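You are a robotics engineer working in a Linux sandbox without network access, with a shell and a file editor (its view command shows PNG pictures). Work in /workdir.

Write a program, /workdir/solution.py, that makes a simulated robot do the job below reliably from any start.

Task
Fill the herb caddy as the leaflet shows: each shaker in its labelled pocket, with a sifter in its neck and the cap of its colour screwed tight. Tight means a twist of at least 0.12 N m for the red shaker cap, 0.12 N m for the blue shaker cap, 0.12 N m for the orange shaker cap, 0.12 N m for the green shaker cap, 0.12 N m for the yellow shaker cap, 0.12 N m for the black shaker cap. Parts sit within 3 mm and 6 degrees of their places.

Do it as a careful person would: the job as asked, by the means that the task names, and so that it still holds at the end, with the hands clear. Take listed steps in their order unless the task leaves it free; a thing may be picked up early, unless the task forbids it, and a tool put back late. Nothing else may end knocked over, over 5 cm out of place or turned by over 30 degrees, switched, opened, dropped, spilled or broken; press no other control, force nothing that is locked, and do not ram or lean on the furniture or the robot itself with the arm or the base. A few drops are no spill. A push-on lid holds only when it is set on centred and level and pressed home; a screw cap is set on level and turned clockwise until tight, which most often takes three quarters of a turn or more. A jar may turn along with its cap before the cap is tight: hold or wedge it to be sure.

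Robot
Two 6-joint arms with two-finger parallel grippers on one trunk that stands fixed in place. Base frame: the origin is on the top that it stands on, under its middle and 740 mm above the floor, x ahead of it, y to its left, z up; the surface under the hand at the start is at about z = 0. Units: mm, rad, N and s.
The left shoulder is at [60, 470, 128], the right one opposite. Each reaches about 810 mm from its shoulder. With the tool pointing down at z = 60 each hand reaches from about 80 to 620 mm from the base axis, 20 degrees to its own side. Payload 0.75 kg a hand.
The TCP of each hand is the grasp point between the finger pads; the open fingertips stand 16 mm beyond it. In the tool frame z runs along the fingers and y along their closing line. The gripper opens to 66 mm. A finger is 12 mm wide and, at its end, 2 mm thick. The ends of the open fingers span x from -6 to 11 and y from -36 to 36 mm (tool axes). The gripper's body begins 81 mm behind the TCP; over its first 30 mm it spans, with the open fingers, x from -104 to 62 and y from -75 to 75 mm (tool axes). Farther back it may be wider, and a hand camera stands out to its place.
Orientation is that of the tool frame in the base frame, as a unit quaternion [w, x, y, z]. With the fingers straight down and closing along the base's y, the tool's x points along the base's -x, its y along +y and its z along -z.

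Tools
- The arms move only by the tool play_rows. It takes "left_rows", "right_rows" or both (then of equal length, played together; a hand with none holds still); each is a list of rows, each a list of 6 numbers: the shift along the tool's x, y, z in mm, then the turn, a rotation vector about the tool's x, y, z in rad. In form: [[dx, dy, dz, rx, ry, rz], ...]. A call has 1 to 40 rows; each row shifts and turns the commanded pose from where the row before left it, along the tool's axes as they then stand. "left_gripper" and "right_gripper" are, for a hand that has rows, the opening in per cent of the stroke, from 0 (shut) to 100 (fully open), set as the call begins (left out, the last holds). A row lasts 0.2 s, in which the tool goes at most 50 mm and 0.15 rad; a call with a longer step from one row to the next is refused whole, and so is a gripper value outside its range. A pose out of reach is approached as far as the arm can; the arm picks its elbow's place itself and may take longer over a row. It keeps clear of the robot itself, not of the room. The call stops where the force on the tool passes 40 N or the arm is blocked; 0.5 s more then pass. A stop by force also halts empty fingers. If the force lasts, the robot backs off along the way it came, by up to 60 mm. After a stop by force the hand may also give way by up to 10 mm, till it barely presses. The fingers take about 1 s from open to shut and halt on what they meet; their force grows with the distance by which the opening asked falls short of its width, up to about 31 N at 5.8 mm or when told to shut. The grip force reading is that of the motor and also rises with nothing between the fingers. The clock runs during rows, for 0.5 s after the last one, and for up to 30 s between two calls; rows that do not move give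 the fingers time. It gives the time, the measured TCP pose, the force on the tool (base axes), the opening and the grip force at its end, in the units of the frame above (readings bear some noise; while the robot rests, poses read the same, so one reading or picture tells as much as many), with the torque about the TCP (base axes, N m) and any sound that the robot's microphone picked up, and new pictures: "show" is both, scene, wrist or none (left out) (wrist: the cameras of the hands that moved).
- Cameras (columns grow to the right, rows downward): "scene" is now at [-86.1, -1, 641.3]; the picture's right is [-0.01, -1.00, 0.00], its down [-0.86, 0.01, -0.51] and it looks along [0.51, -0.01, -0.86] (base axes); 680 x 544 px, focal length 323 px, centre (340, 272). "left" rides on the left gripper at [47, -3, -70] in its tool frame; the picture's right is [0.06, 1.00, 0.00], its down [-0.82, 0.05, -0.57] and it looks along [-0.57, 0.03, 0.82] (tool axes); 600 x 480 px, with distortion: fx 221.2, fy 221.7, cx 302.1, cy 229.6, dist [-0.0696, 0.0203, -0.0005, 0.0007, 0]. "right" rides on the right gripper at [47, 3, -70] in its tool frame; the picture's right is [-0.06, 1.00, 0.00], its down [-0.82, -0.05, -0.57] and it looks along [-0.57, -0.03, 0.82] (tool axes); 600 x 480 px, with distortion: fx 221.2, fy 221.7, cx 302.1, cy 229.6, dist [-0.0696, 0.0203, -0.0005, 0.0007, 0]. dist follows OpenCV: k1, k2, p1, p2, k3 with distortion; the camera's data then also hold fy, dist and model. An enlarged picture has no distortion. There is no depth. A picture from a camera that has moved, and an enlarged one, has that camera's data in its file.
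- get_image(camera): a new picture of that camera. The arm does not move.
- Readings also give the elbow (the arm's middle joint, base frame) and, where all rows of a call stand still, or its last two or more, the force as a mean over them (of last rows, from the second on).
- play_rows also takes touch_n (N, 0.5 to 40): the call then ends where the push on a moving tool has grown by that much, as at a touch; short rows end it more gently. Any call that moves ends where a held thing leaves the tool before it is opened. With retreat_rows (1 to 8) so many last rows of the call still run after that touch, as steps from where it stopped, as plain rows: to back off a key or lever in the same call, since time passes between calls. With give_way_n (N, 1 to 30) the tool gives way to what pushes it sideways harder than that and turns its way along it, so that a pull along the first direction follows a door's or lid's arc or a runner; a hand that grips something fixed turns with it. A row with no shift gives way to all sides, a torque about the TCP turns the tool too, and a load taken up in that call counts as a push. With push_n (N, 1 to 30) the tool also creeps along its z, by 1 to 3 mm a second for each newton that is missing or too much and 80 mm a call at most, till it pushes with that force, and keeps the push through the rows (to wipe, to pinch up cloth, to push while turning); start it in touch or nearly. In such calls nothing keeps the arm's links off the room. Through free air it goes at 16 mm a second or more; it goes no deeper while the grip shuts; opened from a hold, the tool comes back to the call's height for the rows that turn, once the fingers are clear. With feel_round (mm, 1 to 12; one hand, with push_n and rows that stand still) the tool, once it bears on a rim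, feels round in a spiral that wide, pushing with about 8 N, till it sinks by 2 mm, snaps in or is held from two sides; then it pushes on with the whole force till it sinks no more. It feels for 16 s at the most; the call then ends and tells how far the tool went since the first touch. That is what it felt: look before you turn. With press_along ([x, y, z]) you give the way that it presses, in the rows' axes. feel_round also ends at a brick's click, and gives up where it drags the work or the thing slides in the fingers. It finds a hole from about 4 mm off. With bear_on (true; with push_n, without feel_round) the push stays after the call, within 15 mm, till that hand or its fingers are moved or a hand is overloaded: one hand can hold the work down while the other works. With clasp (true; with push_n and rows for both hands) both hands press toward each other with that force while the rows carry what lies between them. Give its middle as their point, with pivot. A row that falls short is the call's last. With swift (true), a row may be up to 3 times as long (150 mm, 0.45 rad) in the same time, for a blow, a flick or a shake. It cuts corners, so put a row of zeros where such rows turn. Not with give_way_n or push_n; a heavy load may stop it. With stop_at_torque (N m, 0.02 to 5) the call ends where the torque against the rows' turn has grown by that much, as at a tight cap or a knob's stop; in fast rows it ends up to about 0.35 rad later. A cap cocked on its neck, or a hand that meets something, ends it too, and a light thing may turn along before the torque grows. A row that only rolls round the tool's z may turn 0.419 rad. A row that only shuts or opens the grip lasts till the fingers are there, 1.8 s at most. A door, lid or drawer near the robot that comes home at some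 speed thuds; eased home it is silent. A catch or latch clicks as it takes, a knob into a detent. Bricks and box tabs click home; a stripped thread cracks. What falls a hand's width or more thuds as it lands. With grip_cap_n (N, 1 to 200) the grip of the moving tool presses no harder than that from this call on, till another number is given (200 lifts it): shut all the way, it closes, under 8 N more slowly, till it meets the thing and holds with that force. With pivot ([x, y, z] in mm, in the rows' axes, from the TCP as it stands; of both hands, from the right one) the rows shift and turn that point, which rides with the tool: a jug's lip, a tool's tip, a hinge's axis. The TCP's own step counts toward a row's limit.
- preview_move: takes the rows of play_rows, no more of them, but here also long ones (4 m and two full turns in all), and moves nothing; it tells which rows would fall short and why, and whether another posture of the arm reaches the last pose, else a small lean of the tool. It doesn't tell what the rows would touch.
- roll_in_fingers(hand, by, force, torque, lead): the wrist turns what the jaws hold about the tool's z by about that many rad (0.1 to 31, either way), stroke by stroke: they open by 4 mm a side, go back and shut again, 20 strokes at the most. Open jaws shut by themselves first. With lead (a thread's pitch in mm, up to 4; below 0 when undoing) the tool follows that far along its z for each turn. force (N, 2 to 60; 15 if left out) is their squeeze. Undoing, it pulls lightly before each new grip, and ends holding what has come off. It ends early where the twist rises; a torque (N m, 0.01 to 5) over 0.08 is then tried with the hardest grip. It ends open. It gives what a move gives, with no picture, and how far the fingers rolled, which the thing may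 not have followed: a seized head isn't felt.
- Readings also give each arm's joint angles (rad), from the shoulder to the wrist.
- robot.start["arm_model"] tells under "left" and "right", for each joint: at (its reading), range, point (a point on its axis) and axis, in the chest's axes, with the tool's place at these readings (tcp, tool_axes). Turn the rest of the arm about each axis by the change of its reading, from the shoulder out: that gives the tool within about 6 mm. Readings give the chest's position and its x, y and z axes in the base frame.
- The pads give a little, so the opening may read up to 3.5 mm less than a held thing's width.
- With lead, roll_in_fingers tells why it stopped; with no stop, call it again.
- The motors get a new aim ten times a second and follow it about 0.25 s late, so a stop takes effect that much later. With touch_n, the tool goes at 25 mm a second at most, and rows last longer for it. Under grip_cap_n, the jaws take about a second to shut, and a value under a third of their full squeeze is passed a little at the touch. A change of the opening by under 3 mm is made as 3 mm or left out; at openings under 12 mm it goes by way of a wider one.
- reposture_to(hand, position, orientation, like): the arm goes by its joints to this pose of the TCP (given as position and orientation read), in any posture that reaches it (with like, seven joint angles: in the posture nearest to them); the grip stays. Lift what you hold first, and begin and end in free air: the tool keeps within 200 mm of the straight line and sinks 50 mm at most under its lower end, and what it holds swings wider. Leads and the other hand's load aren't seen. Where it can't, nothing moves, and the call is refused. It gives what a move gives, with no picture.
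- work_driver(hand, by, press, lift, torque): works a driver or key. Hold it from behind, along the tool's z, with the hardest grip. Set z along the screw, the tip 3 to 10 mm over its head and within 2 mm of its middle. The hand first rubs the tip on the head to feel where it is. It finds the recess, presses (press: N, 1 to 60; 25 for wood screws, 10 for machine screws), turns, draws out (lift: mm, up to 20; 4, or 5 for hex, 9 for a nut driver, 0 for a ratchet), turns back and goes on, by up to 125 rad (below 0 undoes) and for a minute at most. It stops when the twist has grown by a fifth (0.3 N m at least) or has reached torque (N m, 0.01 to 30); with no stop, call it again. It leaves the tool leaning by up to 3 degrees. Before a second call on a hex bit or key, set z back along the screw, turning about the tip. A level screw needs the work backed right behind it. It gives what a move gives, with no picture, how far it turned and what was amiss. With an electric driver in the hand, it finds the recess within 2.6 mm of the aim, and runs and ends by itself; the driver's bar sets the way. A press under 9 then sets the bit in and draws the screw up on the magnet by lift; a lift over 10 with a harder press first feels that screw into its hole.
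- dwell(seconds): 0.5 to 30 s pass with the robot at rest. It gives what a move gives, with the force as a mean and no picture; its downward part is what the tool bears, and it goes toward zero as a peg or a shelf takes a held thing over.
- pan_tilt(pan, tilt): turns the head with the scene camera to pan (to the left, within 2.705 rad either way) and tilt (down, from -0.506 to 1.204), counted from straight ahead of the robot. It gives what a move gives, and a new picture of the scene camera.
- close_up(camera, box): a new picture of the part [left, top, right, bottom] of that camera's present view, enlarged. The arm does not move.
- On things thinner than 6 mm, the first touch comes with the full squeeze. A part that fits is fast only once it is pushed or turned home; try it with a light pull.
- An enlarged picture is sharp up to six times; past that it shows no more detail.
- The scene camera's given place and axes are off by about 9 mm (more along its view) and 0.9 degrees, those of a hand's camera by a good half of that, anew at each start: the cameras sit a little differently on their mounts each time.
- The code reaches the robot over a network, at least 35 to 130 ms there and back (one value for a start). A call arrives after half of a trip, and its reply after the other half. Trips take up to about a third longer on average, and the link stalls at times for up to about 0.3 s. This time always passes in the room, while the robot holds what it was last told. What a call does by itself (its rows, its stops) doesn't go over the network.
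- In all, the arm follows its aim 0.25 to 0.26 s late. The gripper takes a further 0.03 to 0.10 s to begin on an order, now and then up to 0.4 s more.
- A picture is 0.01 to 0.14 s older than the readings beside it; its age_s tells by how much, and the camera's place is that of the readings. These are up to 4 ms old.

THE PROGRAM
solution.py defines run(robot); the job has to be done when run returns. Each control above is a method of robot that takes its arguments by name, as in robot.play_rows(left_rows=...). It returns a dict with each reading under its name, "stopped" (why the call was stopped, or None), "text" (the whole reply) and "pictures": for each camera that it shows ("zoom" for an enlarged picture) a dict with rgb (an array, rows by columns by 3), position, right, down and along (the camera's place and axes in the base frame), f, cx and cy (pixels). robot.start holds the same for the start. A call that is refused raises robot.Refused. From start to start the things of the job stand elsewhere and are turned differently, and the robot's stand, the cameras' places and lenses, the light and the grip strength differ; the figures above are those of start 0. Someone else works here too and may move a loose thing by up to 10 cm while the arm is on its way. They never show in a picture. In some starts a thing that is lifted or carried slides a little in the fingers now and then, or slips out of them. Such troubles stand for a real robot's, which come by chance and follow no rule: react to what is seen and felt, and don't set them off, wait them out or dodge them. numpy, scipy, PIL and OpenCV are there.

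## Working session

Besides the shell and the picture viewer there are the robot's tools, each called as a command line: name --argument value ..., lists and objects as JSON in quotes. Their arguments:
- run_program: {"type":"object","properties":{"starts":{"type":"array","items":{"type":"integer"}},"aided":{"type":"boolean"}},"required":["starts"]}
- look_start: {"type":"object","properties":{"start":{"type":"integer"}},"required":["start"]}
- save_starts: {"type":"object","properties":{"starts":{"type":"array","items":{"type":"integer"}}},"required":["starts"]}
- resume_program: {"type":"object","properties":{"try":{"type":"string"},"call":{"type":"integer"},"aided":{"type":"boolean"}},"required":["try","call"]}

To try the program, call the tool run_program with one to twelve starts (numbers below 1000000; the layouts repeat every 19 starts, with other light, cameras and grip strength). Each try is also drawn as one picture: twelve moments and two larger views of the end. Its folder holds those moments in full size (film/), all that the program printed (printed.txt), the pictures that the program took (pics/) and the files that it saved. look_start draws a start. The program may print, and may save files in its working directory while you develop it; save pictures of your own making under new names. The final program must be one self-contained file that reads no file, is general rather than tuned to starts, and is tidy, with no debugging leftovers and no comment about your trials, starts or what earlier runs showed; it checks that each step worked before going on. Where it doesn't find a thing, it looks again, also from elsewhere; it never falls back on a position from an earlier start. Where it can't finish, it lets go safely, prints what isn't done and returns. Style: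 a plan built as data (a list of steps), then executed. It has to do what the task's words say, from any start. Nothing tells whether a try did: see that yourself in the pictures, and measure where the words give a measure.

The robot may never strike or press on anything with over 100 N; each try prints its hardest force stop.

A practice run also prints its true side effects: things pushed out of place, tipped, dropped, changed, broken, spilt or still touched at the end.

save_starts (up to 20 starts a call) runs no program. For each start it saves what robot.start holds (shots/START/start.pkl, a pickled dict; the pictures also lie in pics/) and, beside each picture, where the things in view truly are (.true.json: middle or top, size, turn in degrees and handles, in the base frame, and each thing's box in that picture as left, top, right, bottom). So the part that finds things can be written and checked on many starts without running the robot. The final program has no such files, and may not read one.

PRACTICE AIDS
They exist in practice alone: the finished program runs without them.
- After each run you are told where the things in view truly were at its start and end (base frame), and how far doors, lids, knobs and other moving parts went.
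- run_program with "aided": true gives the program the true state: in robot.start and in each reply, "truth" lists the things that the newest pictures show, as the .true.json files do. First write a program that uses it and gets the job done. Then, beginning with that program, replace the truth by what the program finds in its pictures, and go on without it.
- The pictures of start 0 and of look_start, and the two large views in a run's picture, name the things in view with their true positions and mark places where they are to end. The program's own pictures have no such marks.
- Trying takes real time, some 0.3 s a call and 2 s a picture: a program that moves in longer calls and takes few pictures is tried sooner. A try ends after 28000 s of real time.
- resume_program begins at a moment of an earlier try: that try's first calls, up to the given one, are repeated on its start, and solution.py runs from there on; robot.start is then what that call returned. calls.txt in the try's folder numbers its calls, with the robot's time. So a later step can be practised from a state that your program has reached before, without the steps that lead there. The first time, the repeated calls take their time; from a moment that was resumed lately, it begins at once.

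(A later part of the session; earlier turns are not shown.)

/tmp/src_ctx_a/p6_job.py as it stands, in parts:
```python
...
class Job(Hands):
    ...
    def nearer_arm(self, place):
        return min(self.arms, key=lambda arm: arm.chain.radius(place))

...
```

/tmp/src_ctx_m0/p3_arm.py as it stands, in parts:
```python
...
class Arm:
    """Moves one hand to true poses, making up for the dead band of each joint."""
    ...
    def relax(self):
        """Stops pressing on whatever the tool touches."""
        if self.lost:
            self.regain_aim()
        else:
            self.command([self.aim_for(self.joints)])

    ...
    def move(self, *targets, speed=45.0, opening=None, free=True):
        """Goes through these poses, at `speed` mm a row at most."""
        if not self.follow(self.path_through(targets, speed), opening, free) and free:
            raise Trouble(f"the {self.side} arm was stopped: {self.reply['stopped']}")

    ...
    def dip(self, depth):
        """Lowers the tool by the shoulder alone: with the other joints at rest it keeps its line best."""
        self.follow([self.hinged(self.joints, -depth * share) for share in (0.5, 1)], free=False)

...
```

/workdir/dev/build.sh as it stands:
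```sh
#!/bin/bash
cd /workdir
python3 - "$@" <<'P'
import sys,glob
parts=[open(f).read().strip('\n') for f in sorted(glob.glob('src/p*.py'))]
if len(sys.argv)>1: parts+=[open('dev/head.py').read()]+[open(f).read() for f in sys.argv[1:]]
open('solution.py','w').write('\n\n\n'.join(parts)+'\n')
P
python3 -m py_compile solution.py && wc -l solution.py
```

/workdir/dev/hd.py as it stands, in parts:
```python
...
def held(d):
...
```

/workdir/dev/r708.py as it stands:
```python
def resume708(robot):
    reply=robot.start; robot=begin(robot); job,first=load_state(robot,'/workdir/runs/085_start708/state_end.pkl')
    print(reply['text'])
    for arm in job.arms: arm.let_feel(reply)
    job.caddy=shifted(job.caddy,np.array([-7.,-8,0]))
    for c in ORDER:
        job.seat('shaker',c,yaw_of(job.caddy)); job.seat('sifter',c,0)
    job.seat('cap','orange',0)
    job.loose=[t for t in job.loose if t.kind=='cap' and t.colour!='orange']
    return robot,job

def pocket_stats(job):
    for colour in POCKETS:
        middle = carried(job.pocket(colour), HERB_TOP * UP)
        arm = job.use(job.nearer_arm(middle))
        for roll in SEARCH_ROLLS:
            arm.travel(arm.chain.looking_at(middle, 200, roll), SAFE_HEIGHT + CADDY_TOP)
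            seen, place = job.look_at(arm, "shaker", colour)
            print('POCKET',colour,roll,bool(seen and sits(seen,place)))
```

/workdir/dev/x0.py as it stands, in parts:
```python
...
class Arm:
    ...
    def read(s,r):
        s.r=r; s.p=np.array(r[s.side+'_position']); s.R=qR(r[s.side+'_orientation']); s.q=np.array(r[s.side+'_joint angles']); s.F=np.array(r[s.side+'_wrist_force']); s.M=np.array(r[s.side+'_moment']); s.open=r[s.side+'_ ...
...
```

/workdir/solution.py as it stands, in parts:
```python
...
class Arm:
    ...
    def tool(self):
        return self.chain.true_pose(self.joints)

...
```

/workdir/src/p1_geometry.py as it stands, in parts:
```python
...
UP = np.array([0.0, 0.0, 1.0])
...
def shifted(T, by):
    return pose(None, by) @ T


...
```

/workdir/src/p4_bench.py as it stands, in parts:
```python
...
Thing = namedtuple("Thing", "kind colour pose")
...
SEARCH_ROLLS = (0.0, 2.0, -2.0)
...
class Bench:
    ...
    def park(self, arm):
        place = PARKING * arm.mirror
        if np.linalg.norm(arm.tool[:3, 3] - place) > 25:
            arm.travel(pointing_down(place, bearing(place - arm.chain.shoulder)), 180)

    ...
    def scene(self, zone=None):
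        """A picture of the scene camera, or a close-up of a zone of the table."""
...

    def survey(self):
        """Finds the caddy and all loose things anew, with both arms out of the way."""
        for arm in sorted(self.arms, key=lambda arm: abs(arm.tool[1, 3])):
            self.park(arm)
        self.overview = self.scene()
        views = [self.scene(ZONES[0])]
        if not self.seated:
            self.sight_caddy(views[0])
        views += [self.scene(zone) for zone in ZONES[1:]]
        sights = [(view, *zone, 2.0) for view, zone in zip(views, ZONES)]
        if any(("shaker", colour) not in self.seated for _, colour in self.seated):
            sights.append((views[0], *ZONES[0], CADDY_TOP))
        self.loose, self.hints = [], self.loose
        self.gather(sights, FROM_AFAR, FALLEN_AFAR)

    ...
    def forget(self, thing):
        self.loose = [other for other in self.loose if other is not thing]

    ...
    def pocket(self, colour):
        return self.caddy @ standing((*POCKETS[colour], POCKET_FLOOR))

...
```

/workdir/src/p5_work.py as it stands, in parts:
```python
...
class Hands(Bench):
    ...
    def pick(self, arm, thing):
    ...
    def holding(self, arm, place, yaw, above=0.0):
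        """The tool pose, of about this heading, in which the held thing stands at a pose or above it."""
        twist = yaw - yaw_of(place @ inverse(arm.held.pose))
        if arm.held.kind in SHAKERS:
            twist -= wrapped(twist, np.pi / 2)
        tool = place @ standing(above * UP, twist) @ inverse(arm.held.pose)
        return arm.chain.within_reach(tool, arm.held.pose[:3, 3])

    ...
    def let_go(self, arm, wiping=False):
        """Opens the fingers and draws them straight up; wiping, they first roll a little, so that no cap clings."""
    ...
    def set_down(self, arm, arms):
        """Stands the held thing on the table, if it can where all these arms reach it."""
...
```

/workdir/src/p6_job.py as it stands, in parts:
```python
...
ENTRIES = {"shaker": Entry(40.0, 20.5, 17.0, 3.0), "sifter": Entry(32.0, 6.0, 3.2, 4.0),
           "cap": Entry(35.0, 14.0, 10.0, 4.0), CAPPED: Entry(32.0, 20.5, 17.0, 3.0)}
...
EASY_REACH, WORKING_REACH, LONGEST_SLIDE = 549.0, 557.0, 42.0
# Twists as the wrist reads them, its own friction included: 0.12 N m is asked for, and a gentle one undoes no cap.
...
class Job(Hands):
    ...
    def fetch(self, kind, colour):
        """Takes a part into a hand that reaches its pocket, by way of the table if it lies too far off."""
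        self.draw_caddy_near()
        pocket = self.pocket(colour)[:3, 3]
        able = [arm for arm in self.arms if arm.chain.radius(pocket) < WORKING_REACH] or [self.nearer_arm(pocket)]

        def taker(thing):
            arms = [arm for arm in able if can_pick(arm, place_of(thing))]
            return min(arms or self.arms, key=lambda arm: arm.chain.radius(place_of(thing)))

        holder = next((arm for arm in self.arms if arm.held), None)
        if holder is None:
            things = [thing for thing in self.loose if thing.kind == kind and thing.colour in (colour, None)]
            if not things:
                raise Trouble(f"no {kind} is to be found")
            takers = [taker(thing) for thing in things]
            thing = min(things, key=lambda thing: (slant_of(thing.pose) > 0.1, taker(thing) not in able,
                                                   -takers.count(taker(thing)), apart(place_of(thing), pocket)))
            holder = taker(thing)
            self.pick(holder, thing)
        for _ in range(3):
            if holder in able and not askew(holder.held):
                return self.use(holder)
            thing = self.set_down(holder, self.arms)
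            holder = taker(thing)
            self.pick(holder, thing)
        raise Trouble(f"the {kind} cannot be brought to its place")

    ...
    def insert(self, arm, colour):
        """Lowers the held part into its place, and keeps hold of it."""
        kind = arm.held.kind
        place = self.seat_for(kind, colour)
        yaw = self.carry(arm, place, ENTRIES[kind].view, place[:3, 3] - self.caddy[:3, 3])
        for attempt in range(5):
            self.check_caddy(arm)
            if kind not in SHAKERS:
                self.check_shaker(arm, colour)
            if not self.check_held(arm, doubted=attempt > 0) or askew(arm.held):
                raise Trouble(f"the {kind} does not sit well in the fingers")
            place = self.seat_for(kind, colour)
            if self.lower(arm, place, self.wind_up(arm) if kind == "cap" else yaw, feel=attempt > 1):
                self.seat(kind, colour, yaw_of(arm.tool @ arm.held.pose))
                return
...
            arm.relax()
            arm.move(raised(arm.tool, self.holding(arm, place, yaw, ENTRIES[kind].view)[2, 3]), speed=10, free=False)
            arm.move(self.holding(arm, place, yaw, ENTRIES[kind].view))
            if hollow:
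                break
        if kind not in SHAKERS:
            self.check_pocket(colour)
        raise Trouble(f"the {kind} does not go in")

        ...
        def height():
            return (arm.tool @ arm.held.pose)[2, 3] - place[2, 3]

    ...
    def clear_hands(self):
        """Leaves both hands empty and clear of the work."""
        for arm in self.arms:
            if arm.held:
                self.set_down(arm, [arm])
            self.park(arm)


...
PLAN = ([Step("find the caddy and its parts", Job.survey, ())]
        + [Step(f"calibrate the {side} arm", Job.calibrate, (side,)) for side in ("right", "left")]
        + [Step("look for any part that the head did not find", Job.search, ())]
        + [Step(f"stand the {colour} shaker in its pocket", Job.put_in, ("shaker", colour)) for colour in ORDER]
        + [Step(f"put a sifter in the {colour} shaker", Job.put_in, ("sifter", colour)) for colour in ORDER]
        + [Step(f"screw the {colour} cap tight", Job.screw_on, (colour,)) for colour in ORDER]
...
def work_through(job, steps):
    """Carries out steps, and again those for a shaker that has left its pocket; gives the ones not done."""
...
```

```bash
cd /workdir; sed -n '20,$p' runs/091_start708/out.txt | grep -v "check_held\|check_caddy\| w8 " | cut -c1-170
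```

```text
head pan, tilt: [0.08, 1.133]
TRUTH after wiping back [('seasonin', [373.0, -19.0, 49.0], -153.0, 0), ('orange s', [373.0, -19.0, 86.0], 137.0, 0)] [365.4 -21.4 128.6] y4.9 t0.5 65.8
STEP 16 screw the orange cap tight call 69 t 871.2 real 15
      see cap orange w10 [-0.1  0.5  0.  -0.2 -0.1  4.5] s0.96 n95 #10
    confirm [-0.4  0.1 63. ] y68.0 t0.2 #8-10
DONE call 73 t 874.3 real 18
      see shaker red w20 [ 0.   1.   0.8 -0.2 -0.1  0.4] s0.73 n82 #15
    examine ('[330.8  49.1  49.6]', 'slant 0') #14-15
    pick ('left', 'shaker', 'red', '[330.9  48.   11.8] y-62.7 t0.0', 41.4) #10-25
    touch_down ('[ 99.7 143.6  37.2]', 'slant 0', 'pitch 0', '[-0.3 -1.2 -0.2 -0.4 -0.1 -0.1]') #29-31
    set_down [ 99.8 143.4   0. ] y-90.1 t0.0 #25-34
STEP 17 screw the red cap tight call 97 t 908.9 real 60
      see cap red w20 [-0.8 -0.8  3.4 -0.  -0.1  2.2] s1.00 n93 #37
    examine ('[313.  393.2  17.1]', 'slant 0') #36-37
    pick ('left', 'cap', 'red', '[313.9 394.1   2.5] y0.8 t0.1', 43.0) #34-45
      see shaker red w2 NONE #50
    dip ('9.7', '[-0.  -0.1 -9.1]', [-2.0, 2.2, 0.4]) #53-54
    dip ('8.4', '[-0.3  0.3 -9.2]', [-5.4, 8.3, -1.5]) #55-56
    dip ('4.0', '[-0.2 -0.4 -4.7]', [-5.8, 9.4, -2.0]) #56-57
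    lower (False, '[ 1.2 -1.  -9.5  1.2 -0.2]', 'r503') #52-57
      see shaker red w2 NONE #62
    dip ('9.5', '[ 0.1 -0.2 -6.1]', [0.5, -1.5, 3.7]) #67-68
    dip ('5.4', '[ 0.1 -0.1 -2.9]', [-0.5, 1.9, 2.4]) #68-69
    dip ('5.6', '[-0.6  0.5 -4.4]', [-2.5, 5.4, 0.6]) #70-71
    dip ('4.0', '[ 0.3 -0.3 -1.2]', [-1.2, 1.1, 1.6]) #71-72
    lower (True, '[ 1.  -0.9 -3.7  0.3  0.6]', 'r503') #64-73
    twist ('loose', '2.70') #73-80
      see cap red w10 NONE #82
    seek_caddy [288.7  26.6  -0.1] y-62.7 t0.0 #82-85
screw the red cap tight: the cap does not sit in its place
    gather ([], []) #97-97
    survey ([], []) #91-97
      see cap red w10 NONE #101
      see capped shaker red w10 NONE #104
      see capped shaker red w10 NONE #108
    seek_caddy [288.6  26.5   0.1] y-62.8 t0.0 #108-111
      see capped shaker red w10 NONE #115
    seek_caddy [288.5  26.8  -0.1] y-62.7 t0.1 #115-118
      see capped shaker red w10 NONE #122
    seek_caddy [288.8  26.4   0.2] y-62.8 t0.0 #122-125
screw the red cap tight: the red shaker has left its pocket
STEP 5 stand the red shaker in its pocket call 188 t 1044.8 real 187
    gather ([('capped shaker', 'red')], []) #128-128
    gather ([('capped shaker', 'red')], []) #131-131
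    gather ([('capped shaker', 'red')], []) #136-136
    gather ([('capped shaker', 'red')], []) #139-139
    gather ([('capped shaker', 'red')], []) #142-142
    gather ([('capped shaker', 'red')], []) #145-145
    gather ([('capped shaker', 'red')], []) #148-148
    gather ([('capped shaker', 'red')], []) #151-151
    gather ([('capped shaker', 'red')], []) #156-156
    gather ([('capped shaker', 'red')], []) #159-159
    gather ([('capped shaker', 'red')], []) #162-162
    gather ([('capped shaker', 'red')], []) #165-165
    gather ([('capped shaker', 'red')], []) #168-168
    gather ([('capped shaker', 'red')], []) #171-171
    search [('capped shaker', 'red')] #125-171
stand the red shaker in its pocket: no capped shaker is to be found
    gather ([('capped shaker', 'red')], [('capped shaker', 'red', '[300.5  41.8  56.3]', 14)]) #183-183
    survey ([('capped shaker', 'red')], []) #177-183
      see capped shaker red w20 NONE #186
        fallen []
    examine None #185-186
    gather ([('capped shaker', 'red')], []) #189-189
    gather ([('capped shaker', 'red')], []) #192-192
    gather ([('capped shaker', 'red')], [('capped shaker', 'red', '[328.9  47.5  39.5]', 105)]) #197-197
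      see capped shaker red w20 NONE #202
        fallen []
    examine None #201-202
    gather ([('capped shaker', 'red')], []) #207-207
    gather ([('capped shaker', 'red')], []) #210-210
    gather ([('capped shaker', 'red')], []) #213-213
    gather ([('capped shaker', 'red')], []) #216-216
    gather ([('capped shaker', 'red')], []) #219-219
    gather ([('capped shaker', 'red')], []) #224-224
    gather ([('capped shaker', 'red')], []) #227-227
    gather ([('capped shaker', 'red')], []) #230-230
    gather ([('capped shaker', 'red')], []) #233-233
    gather ([('capped shaker', 'red')], []) #236-236
    gather ([('capped shaker', 'red')], []) #239-239
    search [('capped shaker', 'red')] #183-239
stand the red shaker in its pocket: no capped shaker is to be found
    gather ([('capped shaker', 'red'), ('cap', 'black')], [('cap', 'black', '[ 313.8 -324.7   14.4]', 0), ('capped shaker', 'red', '[301.4  41.3  54.3]', 13), ('cap', 'bl
    survey ([('capped shaker', 'red'), ('cap', 'black')], []) #245-251
      see cap black w20 [-1.4 -0.2  2.  -0.1 -0.1 -2.6] s1.00 n94 #254
    examine ('[ 312.4 -324.9   16.4]', 'slant 0') #253-254
      see capped shaker red w20 NONE #259
        fallen []
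    examine None #258-259
    gather ([('capped shaker', 'red')], []) #262-262
    gather ([('capped shaker', 'red')], []) #265-265
    gather ([('capped shaker', 'red')], []) #270-270
    gather ([('capped shaker', 'red')], []) #273-273
    gather ([('capped shaker', 'red')], []) #276-276
    gather ([('capped shaker', 'red')], []) #279-279
    gather ([('capped shaker', 'red')], []) #282-282
    gather ([('capped shaker', 'red')], []) #285-285
    gather ([('capped shaker', 'red')], [('capped shaker', 'red', '[ 99.5 144.1  40.9]', 0)]) #290-290
      see capped shaker red w20 NONE #293
        fallen []
    examine None #292-293
    gather ([('capped shaker', 'red')], []) #296-296
    gather ([('capped shaker', 'red')], []) #299-299
    gather ([('capped shaker', 'red')], []) #302-302
    gather ([('capped shaker', 'red')], []) #305-305
    gather ([('capped shaker', 'red')], []) #308-308
    search [('capped shaker', 'red')] #251-308
stand the red shaker in its pocket: no capped shaker is to be found
    gather ([('capped shaker', 'red')], [('capped shaker', 'red', '[300.7  41.   55.5]', 13)]) #320-320
    survey ([('capped shaker', 'red')], []) #314-320
      see capped shaker red w20 NONE #323
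        fallen []
    examine None #322-323
    gather ([('capped shaker', 'red')], []) #326-326
    gather ([('capped shaker', 'red')], []) #329-329
    gather ([('capped shaker', 'red')], []) #334-334
    gather ([('capped shaker', 'red')], []) #337-337
    gather ([('capped shaker', 'red')], []) #340-340
    gather ([('capped shaker', 'red')], []) #343-343
    gather ([('capped shaker', 'red')], []) #346-346
    gather ([('capped shaker', 'red')], []) #349-349
    gather ([('capped shaker', 'red')], [('capped shaker', 'red', '[309.1  60.4  42. ]', 104)]) #354-354
      see capped shaker red w20 NONE #357
        fallen []
    examine None #356-357
    gather ([('capped shaker', 'red')], []) #360-360
    gather ([('capped shaker', 'red')], []) #363-363
    gather ([('capped shaker', 'red')], []) #366-366
    gather ([('capped shaker', 'red')], []) #369-369
    gather ([('capped shaker', 'red')], []) #372-372
    search [('capped shaker', 'red')] #320-372
stand the red shaker in its pocket: no capped shaker is to be found
    gather ([('capped shaker', 'red'), ('cap', 'black')], [('cap', 'black', '[ 313.6 -324.5   14.7]', 0), ('capped shaker', 'red', '[301.5  41.   54. ]', 13), ('capped sh
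    survey ([('capped shaker', 'red'), ('cap', 'black')], []) #378-384
      see cap black w20 [-1.1 -0.4  2.2 -0.1 -0.  -8.1] s1.00 n93 #387
    examine ('[ 312.5 -324.9   16.9]', 'slant 0') #386-387
      see capped shaker red w20 NONE #392
        fallen [('[331.8  45.4  13.9]', '6 s0.72 n58'), ('[334.4  47.1  13.7]', '6 s0.68 n54')]
    examine None #391-392
      see capped shaker red w20 NONE #397
        fallen []
    examine None #396-397
    gather ([('capped shaker', 'red')], []) #402-402
    gather ([('capped shaker', 'red')], []) #405-405
    gather ([('capped shaker', 'red')], []) #410-410
    gather ([('capped shaker', 'red')], []) #413-413
    gather ([('capped shaker', 'red')], []) #416-416
    gather ([('capped shaker', 'red')], []) #419-419
    gather ([('capped shaker', 'red')], []) #422-422
    gather ([('capped shaker', 'red')], []) #425-425
    gather ([('capped shaker', 'red')], []) #430-430
    gather ([('capped shaker', 'red')], []) #433-433
    gather ([('capped shaker', 'red')], []) #436-436
    gather ([('capped shaker', 'red')], []) #439-439
    gather ([('capped shaker', 'red')], []) #442-442
    gather ([('capped shaker', 'red')], []) #445-445
    search [('capped shaker', 'red')] #384-445
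stand the red shaker in its pocket: no capped shaker is to be found
    gather ([('capped shaker', 'red'), ('cap', 'black')], [('cap', 'black', '[ 312.5 -324.9   16.9]', 0), ('capped shaker', 'red', '[301.3  41.4  54.9]', 14), ('cap', 'bl
    survey ([('capped shaker', 'red'), ('cap', 'black')], []) #451-457
      see cap black w20 [-0.1 -0.1 -0.1  0.1  0.1  6. ] s1.00 n94 #460
    examine ('[ 312.5 -325.1   16.8]', 'slant 0') #459-460
      see capped shaker red w20 NONE #465
        fallen []
    examine None #464-465
    gather ([('capped shaker', 'red')], []) #468-468
    gather ([('capped shaker', 'red')], []) #471-471
    gather ([('capped shaker', 'red')], []) #476-476
    gather ([('capped shaker', 'red')], []) #479-479
    gather ([('capped shaker', 'red')], []) #482-482
    gather ([('capped shaker', 'red')], []) #485-485
    gather ([('capped shaker', 'red')], []) #488-488
    gather ([('capped shaker', 'red')], []) #491-491
    gather ([('capped shaker', 'red')], [('capped shaker', 'red', '[ 99.9 143.5  41.3]', 0)]) #496-496
      see capped shaker red w20 NONE #499
        fallen []
    examine None #498-499
    gather ([('capped shaker', 'red')], []) #502-502
    gather ([('capped shaker', 'red')], []) #505-505
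    gather ([('capped shaker', 'red')], []) #508-508
    gather ([('capped shaker', 'red')], []) #511-511
    gather ([('capped shaker', 'red')], []) #514-514
    search [('capped shaker', 'red')] #457-514
stand the red shaker in its pocket: no capped shaker is to be found
    gather ([('capped shaker', 'red'), ('cap', 'black')], [('cap', 'black', '[ 312.5 -325.1   16.8]', 0), ('capped shaker', 'red', '[299.2  41.   58. ]', 14), ('capped sh
    survey ([('capped shaker', 'red'), ('cap', 'black')], []) #520-526
      see cap black w20 [ 0.2  0.5 -0.4 -0.  -0.   2.5] s1.00 n95 #529
    examine ('[ 312.7 -324.5   16.5]', 'slant 0') #528-529
      see capped shaker red w20 NONE #534
        fallen [('[347.3  46.7  11.3]', '31 s0.73 n63'), ('[343.4  48.4  11.7]', '26 s0.73 n61')]
    examine None #533-534
      see capped shaker red w20 NONE #538
        fallen []
    examine None #537-538
    gather ([('capped shaker', 'red')], []) #541-541
    gather ([('capped shaker', 'red')], []) #544-544
    gather ([('capped shaker', 'red')], []) #549-549
    gather ([('capped shaker', 'red')], [('capped shaker', 'red', '[327.1  44.3  51.7]', 68)]) #552-552
      see capped shaker red w20 NONE #557
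        fallen []
    examine None #556-557
    gather ([('capped shaker', 'red')], []) #562-562
    gather ([('capped shaker', 'red')], []) #565-565
    gather ([('capped shaker', 'red')], []) #568-568
    gather ([('capped shaker', 'red')], []) #571-571
    gather ([('capped shaker', 'red')], []) #576-576
    gather ([('capped shaker', 'red')], []) #579-579
    gather ([('capped shaker', 'red')], []) #582-582
    gather ([('capped shaker', 'red')], []) #585-585
    gather ([('capped shaker', 'red')], []) #588-588
    gather ([('capped shaker', 'red')], []) #591-591
    search [('capped shaker', 'red')] #526-591
stand the red shaker in its pocket: no capped shaker is to be found
FAILED ['stand the red shaker in its pocket', 'put a sifter in the red shaker', 'screw the red cap tight', 'see that the red shaker is in its place']
STEP 28 clear the hands call 654 t 2935.2 real 3319
STEP 22 see that the orange shaker is in its place call 656 t 2943.5 real 3324
      see capped shaker orange w10 [-1.5  0.7  1.   0.1  0.  -0.1] s0.84 n179 #594
STEP 23 see that the red shaker is in its place call 657 t 2943.5 real 3325
```

```bash
cd /workdir && python3 - <<'E'
def sub(f,pairs):
    p=f; s=open(p).read()
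    for a,b in pairs:
        assert s.count(a)==1,(f,a,s.count(a))
        s=s.replace(a,b)
    open(p,'w').write(s)
sub('src/p6_job.py',[
('''            if height() < -2:
                arm.dip(entry.press)
            if height() < -5:
                return False
''','''            for _ in range(3):
                if -HOLLOW < height() < -1.5:
                    arm.dip(entry.press)
            if height() < -HOLLOW:
                return False
'''),
('''                return
            arm.relax()
''','''                return
            hollow = (arm.tool @ arm.held.pose)[2, 3] < place[2, 3] - HOLLOW
            arm.relax()
'''),
('''            arm.move(self.holding(arm, place, yaw, ENTRIES[kind].view))
''','''            arm.move(self.holding(arm, place, yaw, ENTRIES[kind].view))
            if hollow:
                break
'''),
('''EASY_REACH, WORKING_REACH''','''# A sifter or a cap that sinks this far past its place has no shaker under it.
HOLLOW = 5.0
EASY_REACH, WORKING_REACH'''),
])
E
sed -n '/def look_at/,/def hover_over/p' src/p6_job.py
cat > dev/z19.py <<'E'
def run(robot):
    robot,job=resume708(robot)
    arm=job.arms[0]; job.tight.add('orange')
    job.seated['cap','orange']=shifted(job.seated['cap','orange'],-5*UP)
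    arm.lost=False
    inner=Arm.rows
    def rows(self,*a,**k):
        if _time.time()-T0>780: raise SystemExit('time cap')
        return inner(self,*a,**k)
    Arm.rows=rows
    job.let_go(arm,wiping=True)
    c='red'; keep=dict(job.seated); a=job.nearer_arm(job.pocket(c)[:3,3])
    thing=Thing('shaker',c,job.caddy@job.seated.pop(('shaker',c)))
    job.pick(a,thing); t=job.set_down(a,[a]); job.forget(t); job.seated=keep
    print('LEFT',[s.words for s in work_through(job,PLAN[17:18]+PLAN[22:])])
E
dev/build.sh dev/r708.py dev/z19.py
```

```text
    def look_at(self, arm, kind, colour):
        """A part in the caddy as the hand now sees it, or None; and the pose that it should have."""
        caddy = self.fit_caddy(arm, arm.look(), on_table(self.caddy), NEAR_BY)
        self.caddy = self.caddy if caddy is None else caddy
        place = self.caddy @ self.seated[kind, colour]
        return self.sight(arm, Thing(self.form_of(kind, colour), colour, place), 10, STANDING), place

    def check_pocket(self, colour):
        """Looks whether a shaker is still in its pocket: from the head and, in doubt, by hand from several sides."""
        self.clear_hands()
        shaker = Thing(self.form_of("shaker", colour), colour, self.caddy @ self.seated["shaker", colour])
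        arm = self.nearer_arm(place_of(shaker))
        fit = find_near(self.towards(arm, self.scene(ZONES[0]), place_of(shaker)), *shaker, 10, FROM_AFAR)
        if fit and sits(shaker._replace(pose=fit.pose), shaker.pose):
            return
        for roll in SEARCH_ROLLS:
            arm.last_place = carried(self.pocket(colour), HERB_TOP * UP)
            arm.travel(arm.chain.looking_at(arm.last_place, 200, roll), SAFE_HEIGHT + CADDY_TOP)
            seen, place = self.look_at(arm, "shaker", colour)
            if seen and sits(seen, place):
                return
            self.seek_caddy(arm)
        del self.seated["shaker", colour]
        raise Strayed(colour)

    def insert(self, arm, colour):
        """Lowers the held part into its place, and keeps hold of it."""
        kind = arm.held.kind
        place = self.seat_for(kind, colour)
        yaw = self.carry(arm, place, ENTRIES[kind].view, place[:3, 3] - self.caddy[:3, 3])
        for attempt in range(5):
            self.check_caddy(arm)
            if kind not in SHAKERS:
                self.check_shaker(arm, colour)
            if not self.check_held(arm, doubted=attempt > 0) or askew(arm.held):
                raise Trouble(f"the {kind} does not sit well in the fingers")
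            place = self.seat_for(kind, colour)
            if self.lower(arm, place, self.wind_up(arm) if kind == "cap" else yaw, feel=attempt > 1):
                self.seat(kind, colour, yaw_of(arm.tool @ arm.held.pose))
                return
            hollow = (arm.tool @ arm.held.pose)[2, 3] < place[2, 3] - HOLLOW
            arm.relax()
            arm.move(raised(arm.tool, self.holding(arm, place, yaw, ENTRIES[kind].view)[2, 3]), speed=10, free=False)
            arm.move(self.holding(arm, place, yaw, ENTRIES[kind].view))
            if hollow:
                break
        if kind not in SHAKERS:
            self.check_pocket(colour)
        raise Trouble(f"the {kind} does not go in")

    def lower(self, arm, place, yaw, feel):
        """Centres the held part over the rim and lets it in, if need be by feeling round; True if it rests there."""
        entry = ENTRIES[arm.held.kind]

        def height():
            return (arm.tool @ arm.held.pose)[2, 3] - place[2, 3]

        def below(level):
            return height() < level and apart((arm.tool @ arm.held.pose)[:3, 3], place[:3, 3]) < 6

        hover = arm.over(self.holding(arm, place, yaw, entry.rim), 5)
        arm.move(hover, speed=10)
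        arm.settle(hover, arm.held.pose[:3, 3], level=0.6)
        for depth in (1, 3, 5.5):
            if not below(entry.inside):
                arm.dip(height() - entry.inside + depth)
        if feel and not below(entry.inside):
            arm.let_feel(arm.rows([STILL] * 3, push_n=10, feel_round=3))
            arm.relax()
        if not below(entry.inside):
            return False
        if height() > 7:
            arm.move(arm.over(self.holding(arm, place, yaw), 3), speed=6, free=False)
        for _ in range(4):
            before = height()
            arm.dip(min(before, 6) + entry.press)
            if not 2.5 < height() < before - 2:
                break
        if arm.held.kind not in SHAKERS:
            for _ in range(3):
                if -HOLLOW < height() < -1.5:
                    arm.dip(entry.press)
            if height() < -HOLLOW:
                return False
            self.check_held(arm)
        return below(3.5) and slant_of(arm.tool @ arm.held.pose) < 0.12

    def confirm(self, arm, kind, colour):
        """Looks whether a part that has been let go sits in its place, and gives its pose.

        After a second look in vain the part is taken out again or, if it is not seen, counts as loose;
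        but first the shaker under it is looked at, and on that a cap that was felt to be tight is left.
        """
        seen, place = self.look_at(arm, kind, colour)
        again, self.doubted = self.doubted == (kind, colour), None
        if seen and sits(seen, place):
            if kind == "shaker":
                self.note_shaker(colour, seen.pose)
            return seen.pose
        if not again:
            self.doubted = kind, colour
            self.seek_caddy(arm)
        else:
            if kind != "shaker":
                self.check_pocket(colour)
                if colour in self.tight:
                    return place
            del self.seated[kind, colour]
            if seen:
                self.pick(arm, seen._replace(colour=None if kind == "sifter" else colour))
        raise Trouble(f"the {kind} does not sit in its place")

    def is_seated(self, kind, colour):
        """Whether a part is in its place; first, with empty hands, all that is missing is sought."""
        if not any(arm.held for arm in self.arms):
            self.search()
        return (kind, colour) in self.seated

    def put_in(self, kind, colour):
        if kind == "sifter" and ("cap", colour) in self.seated:
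            return
        if not self.is_seated(kind, colour):
            arm = self.fetch(self.form_of(kind, colour), colour)
            self.insert(arm, colour)
            self.let_go(arm)
        else:
            arm = self.hover_over(colour)
        self.confirm(arm, kind, colour)

    def hover_over(self, colour):
2528 solution.py
```

resume_program --try "runs/084_start708" --call 623 --aided true

```text
start 708: the program ran to its end; ended at 1267 s after 258 calls; force stops 0; side effects: none; picture: runs/092_start708/film.png
truly, at the start (base frame, mm): bamboo herb caddy middle [301.0, 33.0, 17.0], turned -64.0 degrees; garlic shaker middle [394.0, 394.0, 41.0], turned -94.0 degrees; white sifter middle [248.0, 391.0, 11.0], turned -89.0 degrees; oregano shaker middle [396.0, 322.0, 41.0], turned -85.0 degrees; white sifter middle [250.0, 319.0, 11.0], turned -89.0 degrees; salt shaker middle [397.0, 250.0, 41.0], turned -81.0 degrees; white sifter middle [251.0, 247.0, 11.0], turned -89.0 degrees; chilli shaker middle [394.0, -178.0, 41.0], turned -95.0 degrees; white sifter middle [248.0, -178.0, 11.0], turned -90.0 degrees; pepper shaker middle [394.0, -250.0, 41.0], turned -86.0 degrees; white sifter middle [180.0, -339.0, 9.0], turned -90.0 degrees; seasoning shaker middle [394.0, -322.0, 41.0], turned -82.0 degrees; white sifter middle [254.0, -285.0, 11.0], turned 100.0 degrees; red shaker cap middle [321.0, 392.0, 15.0], turned -89.0 degrees; blue shaker cap middle [323.0, 320.0, 15.0], turned -89.0 degrees; orange shaker cap middle [324.0, 248.0, 15.0], turned -89.0 degrees
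truly, at the end (base frame, mm): bamboo herb caddy middle [294.0, 25.0, 17.0], turned -63.0 degrees; garlic shaker middle [231.0, 79.0, 49.0], turned -153.0 degrees; white sifter middle [232.0, 78.0, 87.0], turned 119.0 degrees; oregano shaker middle [303.0, 116.0, 49.0], turned -63.0 degrees; white sifter middle [304.0, 115.0, 87.0], turned 29.0 degrees; salt shaker middle [301.0, -57.0, 49.0], turned -63.0 degrees; chilli shaker middle [339.0, 48.0, 49.0], turned 27.0 degrees; pepper shaker middle [266.0, 11.0, 49.0], turned 27.0 degrees; white sifter middle [266.0, 10.0, 87.0], turned 14.0 degrees; seasoning shaker middle [373.0, -19.0, 49.0], turned -153.0 degrees; white sifter middle [300.0, -57.0, 87.0], turned 0.0 degrees; red shaker cap middle [339.0, 48.0, 86.0], turned -130.0 degrees; blue shaker cap middle [323.0, 320.0, 15.0], turned -89.0 degrees; orange shaker cap middle [373.0, -19.0, 86.0], turned 137.0 degrees; green shaker cap middle [322.0, -179.0, 15.0], turned -89.0 degrees; yellow shaker cap middle [319.0, -249.0, 15.0], turned -92.0 degrees
```

```bash
cd /workdir; d=$(ls -d runs/*_start708 | tail -1); echo $d; sed -n '20,$p' $d/out.txt | grep -v "check_held\|check_caddy\| w8 " | cut -c1-150 | head -90
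```

```text
runs/092_start708
head pan, tilt: [0.08, 1.133]
      see shaker red w20 [-0.9  1.1 -0.1 -0.1 -0.   1.6] s0.73 n82 #10
    examine ('[330.8  48.9  48.9]', 'slant 0') #9-10
    pick ('left', 'shaker', 'red', '[331.6  47.7  12. ] y-63.5 t0.0', 41.4) #5-18
    touch_down ('[ 99.9 144.5  37. ]', 'slant 0', 'pitch 0', '[-0.1 -0.5 -0.2 -0.   0.1  0. ]') #22-24
    set_down [ 99.8 144.5   0. ] y-90.0 t0.0 #18-27
STEP 17 screw the red cap tight call 90 t 902.6 real 50
      see cap red w20 [-1.3 -0.9  3.3  0.  -0.  -5.8] s1.00 n94 #30
    examine ('[312.5 393.2  16.9]', 'slant 0') #29-30
    pick ('left', 'cap', 'red', '[313.9 394.1   2.5] y0.8 t0.1', 42.9) #27-38
      see shaker red w2 NONE #43
    dip ('9.8', '[ 0.  -0.1 -7.9]', [-3.0, 4.0, 1.2]) #48-49
    dip ('3.9', '[ 0.6 -0.4 -1.8]', [-1.9, 3.3, 2.4]) #49-50
    dip ('5.3', '[ 1.  -0.6 -3.1]', [-0.1, -0.8, 2.8]) #51-52
    dip ('4.0', '[-0.1  0.2 -4.8]', [-4.7, 8.6, -0.3]) #52-53
    lower (False, '[ 1.4 -1.4 -6.6  0.2 -0.1]', 'r503') #45-53
    touch_down ('[101.2 140.   11.6]', 'slant 1', 'pitch 1', '[ 1.1 -4.8  5.6 -1.   0.  -1.1]') #60-62
    set_down [101.1 139.8   0. ] y-42.3 t0.0 #56-65
      see shaker red w10 NONE #68
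      see shaker red w10 NONE #72
    seek_caddy [288.6  26.5   0.2] y-62.7 t0.0 #72-75
      see shaker red w10 NONE #79
    seek_caddy [288.5  26.4  -0.1] y-62.7 t0.0 #79-82
      see shaker red w10 NONE #86
    seek_caddy [288.5  26.3   0.2] y-62.8 t0.0 #86-89
screw the red cap tight: the red shaker has left its pocket
STEP 5 stand the red shaker in its pocket call 152 t 998.7 real 145
    gather ([('shaker', 'red')], []) #92-92
    gather ([('shaker', 'red')], []) #95-95
    gather ([('shaker', 'red')], []) #100-100
    gather ([('shaker', 'red')], []) #103-103
    gather ([('shaker', 'red')], []) #106-106
    gather ([('shaker', 'red')], []) #109-109
    gather ([('shaker', 'red')], []) #112-112
    gather ([('shaker', 'red')], []) #115-115
    gather ([('shaker', 'red')], [('shaker', 'red', '[290.1  67.3  71.7]', 60)]) #120-120
      see shaker red w20 NONE #123
        fallen []
    examine None #122-123
    gather ([('shaker', 'red')], []) #126-126
    gather ([('shaker', 'red')], []) #129-129
    gather ([('shaker', 'red')], []) #132-132
    gather ([('shaker', 'red')], []) #135-135
    gather ([('shaker', 'red')], [('shaker', 'red', '[ 33.6 125.4  34.2]', 0)]) #138-138
      see shaker red w20 [-0.1  0.8  3.7 -0.   0.1 -0.6] s0.71 n80 #141
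    examine ('[ 33.6 126.3  37.9]', 'slant 0') #140-141
    search [] #89-141
      see shaker red w20 [-0.1 -0.3  0.5 -0.   0.1  0.3] s0.71 n80 #143
    examine ('[ 33.5 126.1  38.3]', 'slant 0') #142-143
    pick ('left', 'shaker', 'red', '[ 33.5 126.5   0.9] y15.5 t0.3', 41.4) #141-151
    dip ('9.3', '[-0.3  0.7 -7.9]', [-5.4, 7.8, -1.9]) #164-165
    dip ('3.4', '[ 0.2  0.1 -1. ]', [-2.0, 3.5, 0.0]) #165-166
    dip ('4.2', '[ 0.  -0.1 -1. ]', [-1.6, 1.6, 4.6]) #167-168
    lower (True, '[-0.2 -0.8  0.3  0.3 -0.4]', 'r503') #157-168
      see shaker red w10 [ 0.1 -0.6 -0.3 -0.1 -0.   0.8] s0.71 n80 #173
    confirm [ 0.6 -0.2 -0.3] y-179.2 t0.1 #171-173
STEP 11 put a sifter in the red shaker call 236 t 1146.3 real 325
      see sifter red w10 [-0.3 -0.2  0.1 -0.  -0.1  9.8] s1.00 n100 #177
    confirm [ 0.  -0.3 68.1] y73.3 t0.1 #175-177
STEP 17 screw the red cap tight call 240 t 1151.3 real 329
      see cap red w20 [-5.4  1.7  1.1  0.1 -0.1 -0.3] s0.99 n90 #180
    examine ('[ 95.7 141.6  12.3]', 'slant 0') #179-180
    pick ('left', 'cap', 'red', '[101.1 139.8   0. ] y-42.3 t0.0', 42.6) #177-189
      see shaker red w2 [-0.3 -0.2  0.3 -0.2  0.  -0.6] s0.87 n68 #194
    dip ('8.7', '[ 0.8 -0.  -6.3]', [0.1, 1.2, 1.1]) #200-201
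    dip ('4.4', '[ 0.1 -0.7 -1.2]', [0.7, -1.7, 3.7]) #201-202
    dip ('5.7', '[ 0.4 -0.  -1.8]', [1.2, -1.1, 2.8]) #202-203
    dip ('7.2', '[ 0.5  0.2 -1.7]', [-4.2, 7.0, 2.8]) #204-205
    lower (True, '[ 0.8  0.6  1.5 -0.1  0.3]', 'r503') #196-206
    twist ('loose', '2.70') #206-213
      see cap red w10 [0.8 0.3 1.4 0.1 0.  2.7] s0.94 n95 #215
    confirm [ 0.7  0.4 65.8] y-154.5 t0.1 #213-215
    twist ('TIGHT', '1.17') #220-248
      see cap red w10 [ 0.1  0.7  0.1 -0.   0.1  0.4] s0.92 n95 #250
    confirm [ 0.  -0.  63.1] y-156.8 t0.1 #248-250
STEP 22 see that the orange shaker is in its place call 313 t 1259.3 real 520
      see capped shaker orange w10 [-2.2  0.5  1.5  0.2  0.  -0.4] s0.84 n179 #253
STEP 23 see that the red shaker is in its place call 316 t 1265.3 real 525
      see capped shaker red w10 [-0.7  0.3  0.2 -0.  -0.  -0.6] s0.86 n185 #254
STEP 24 see that the green shaker is in its place call 317 t 1265.3 real 526
      see shaker green w10 [-1.  -0.  -0.6 -0.1 -0.  -0.1] s0.77 n82 #255
STEP 25 see that the blue shaker is in its place call 318 t 1265.3 real 527
      see shaker blue w10 [ 0.2 -0.3 -1.  -0.1 -0.1 -0.1] s0.81 n90 #256
STEP 26 see that the black shaker is in its place call 319 t 1265.3 real 528
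      see shaker black w10 [-0.2  0.2  0.2  0.1 -0.1 -0.9] s0.74 n89 #257
STEP 27 see that the yellow shaker is in its place call 320 t 1265.3 real 529
      see shaker yellow w10 [-0.5  0.2  0.6 -0.2  0.1  0.1] s0.82 n90 #258
STEP 28 clear the hands call 321 t 1265.3 real 530
LEFT []
```

```bash
cd /workdir && python3 - <<'E'
def sub(f,pairs):
    p=f; s=open(p).read()
    for a,b in pairs:
        assert s.count(a)==1,(f,a,s.count(a))
        s=s.replace(a,b)
    open(p,'w').write(s)
sub('src/p4_bench.py',[
('''    def survey(self):
        """Finds the caddy and all loose things anew, with both arms out of the way."""
        for arm in sorted(self.arms, key=lambda arm: abs(arm.tool[1, 3])):
            self.park(arm)
        self.overview = self.scene()
''','''    def stand_back(self):
        """Takes both arms out of the way, and a new overview of the table."""
        for arm in sorted(self.arms, key=lambda arm: abs(arm.tool[1, 3])):
            self.park(arm)
        self.overview = self.scene()

    def survey(self):
        """Finds the caddy and all loose things anew."""
        self.stand_back()
''')])
sub('src/p6_job.py',[
('''        self.clear_hands()
        shaker = Thing(''','''        self.stand_back()
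        shaker = Thing('''),
('''            return
        for roll in SEARCH_ROLLS:''','''            return
        self.clear_hands()
        for roll in SEARCH_ROLLS:'''),
])
E
dev/build.sh && awk 'length>120' solution.py; grep -n "open(\|pickle\|truth" solution.py; python3 -m pyflakes solution.py 2>&1 | head; md5sum solution.py; cp solution.py dev/solution_final5.py; cp -r src /tmp/src_ctx_m1; tail -62 solution.py
```

```text
2373 solution.py
python3.13: No module named pyflakes
553b24c0ac73f4571aac2be04fd29a1c  solution.py
                arm.move(raised(arm.tool, SAFE_HEIGHT - TIP + arm.load[:, 2].max()), speed=20, free=False)
            else:
                self.let_go(arm)
        self.survey()
        if afresh:
            self.clear_hands()

    def clear_hands(self):
        """Leaves both hands empty and clear of the work."""
        for arm in self.arms:
            if arm.held:
                self.set_down(arm, [arm])
            self.park(arm)


ORDER = ("orange", "red", "green", "blue", "black", "yellow")
Step = namedtuple("Step", "words action arguments")
PLAN = ([Step("find the caddy and its parts", Job.survey, ())]
        + [Step(f"calibrate the {side} arm", Job.calibrate, (side,)) for side in ("right", "left")]
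        + [Step("look for any part that the head did not find", Job.search, ())]
        + [Step(f"stand the {colour} shaker in its pocket", Job.put_in, ("shaker", colour)) for colour in ORDER]
        + [Step(f"put a sifter in the {colour} shaker", Job.put_in, ("sifter", colour)) for colour in ORDER]
        + [Step(f"screw the {colour} cap tight", Job.screw_on, (colour,)) for colour in ORDER]
        + [Step(f"see that the {colour} shaker is in its place", Job.check_pocket, (colour,)) for colour in ORDER]
        + [Step("clear the hands", Job.clear_hands, ())])
ATTEMPTS, SETBACKS = 7, 4


def carry_out(job, step):
    """Tries a step, again after each trouble; True once it has worked."""
    for attempt in range(ATTEMPTS):
        try:
            if attempt:
                job.recover(afresh=attempt > 1)
            step.action(job, *step.arguments)
            return True
        except (Trouble, job.robot.Refused, ValueError) as trouble:
            print(f"{step.words}: {trouble}")
    return False


def work_through(job, steps):
    """Carries out steps, and again those for a shaker that has left its pocket; gives the ones not done."""
    for _ in range(SETBACKS):
        try:
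            while steps and carry_out(job, steps[0]):
                steps = steps[1:]
            break
        except Strayed as strayed:
            colour, = strayed.args
            print(f"{steps[0].words}: the {colour} shaker has left its pocket")
            steps = [step for step in PLAN if step in steps or colour in step.arguments]
    return steps


def run(robot):
    job = Job(robot)
    left = work_through(job, PLAN)
    with suppress(Strayed):
        if left and carry_out(job, PLAN[-1]):
            left = left[:-1]
    print("Not done: " + "; ".join(step.words for step in left) if left else "The caddy is filled.")
```

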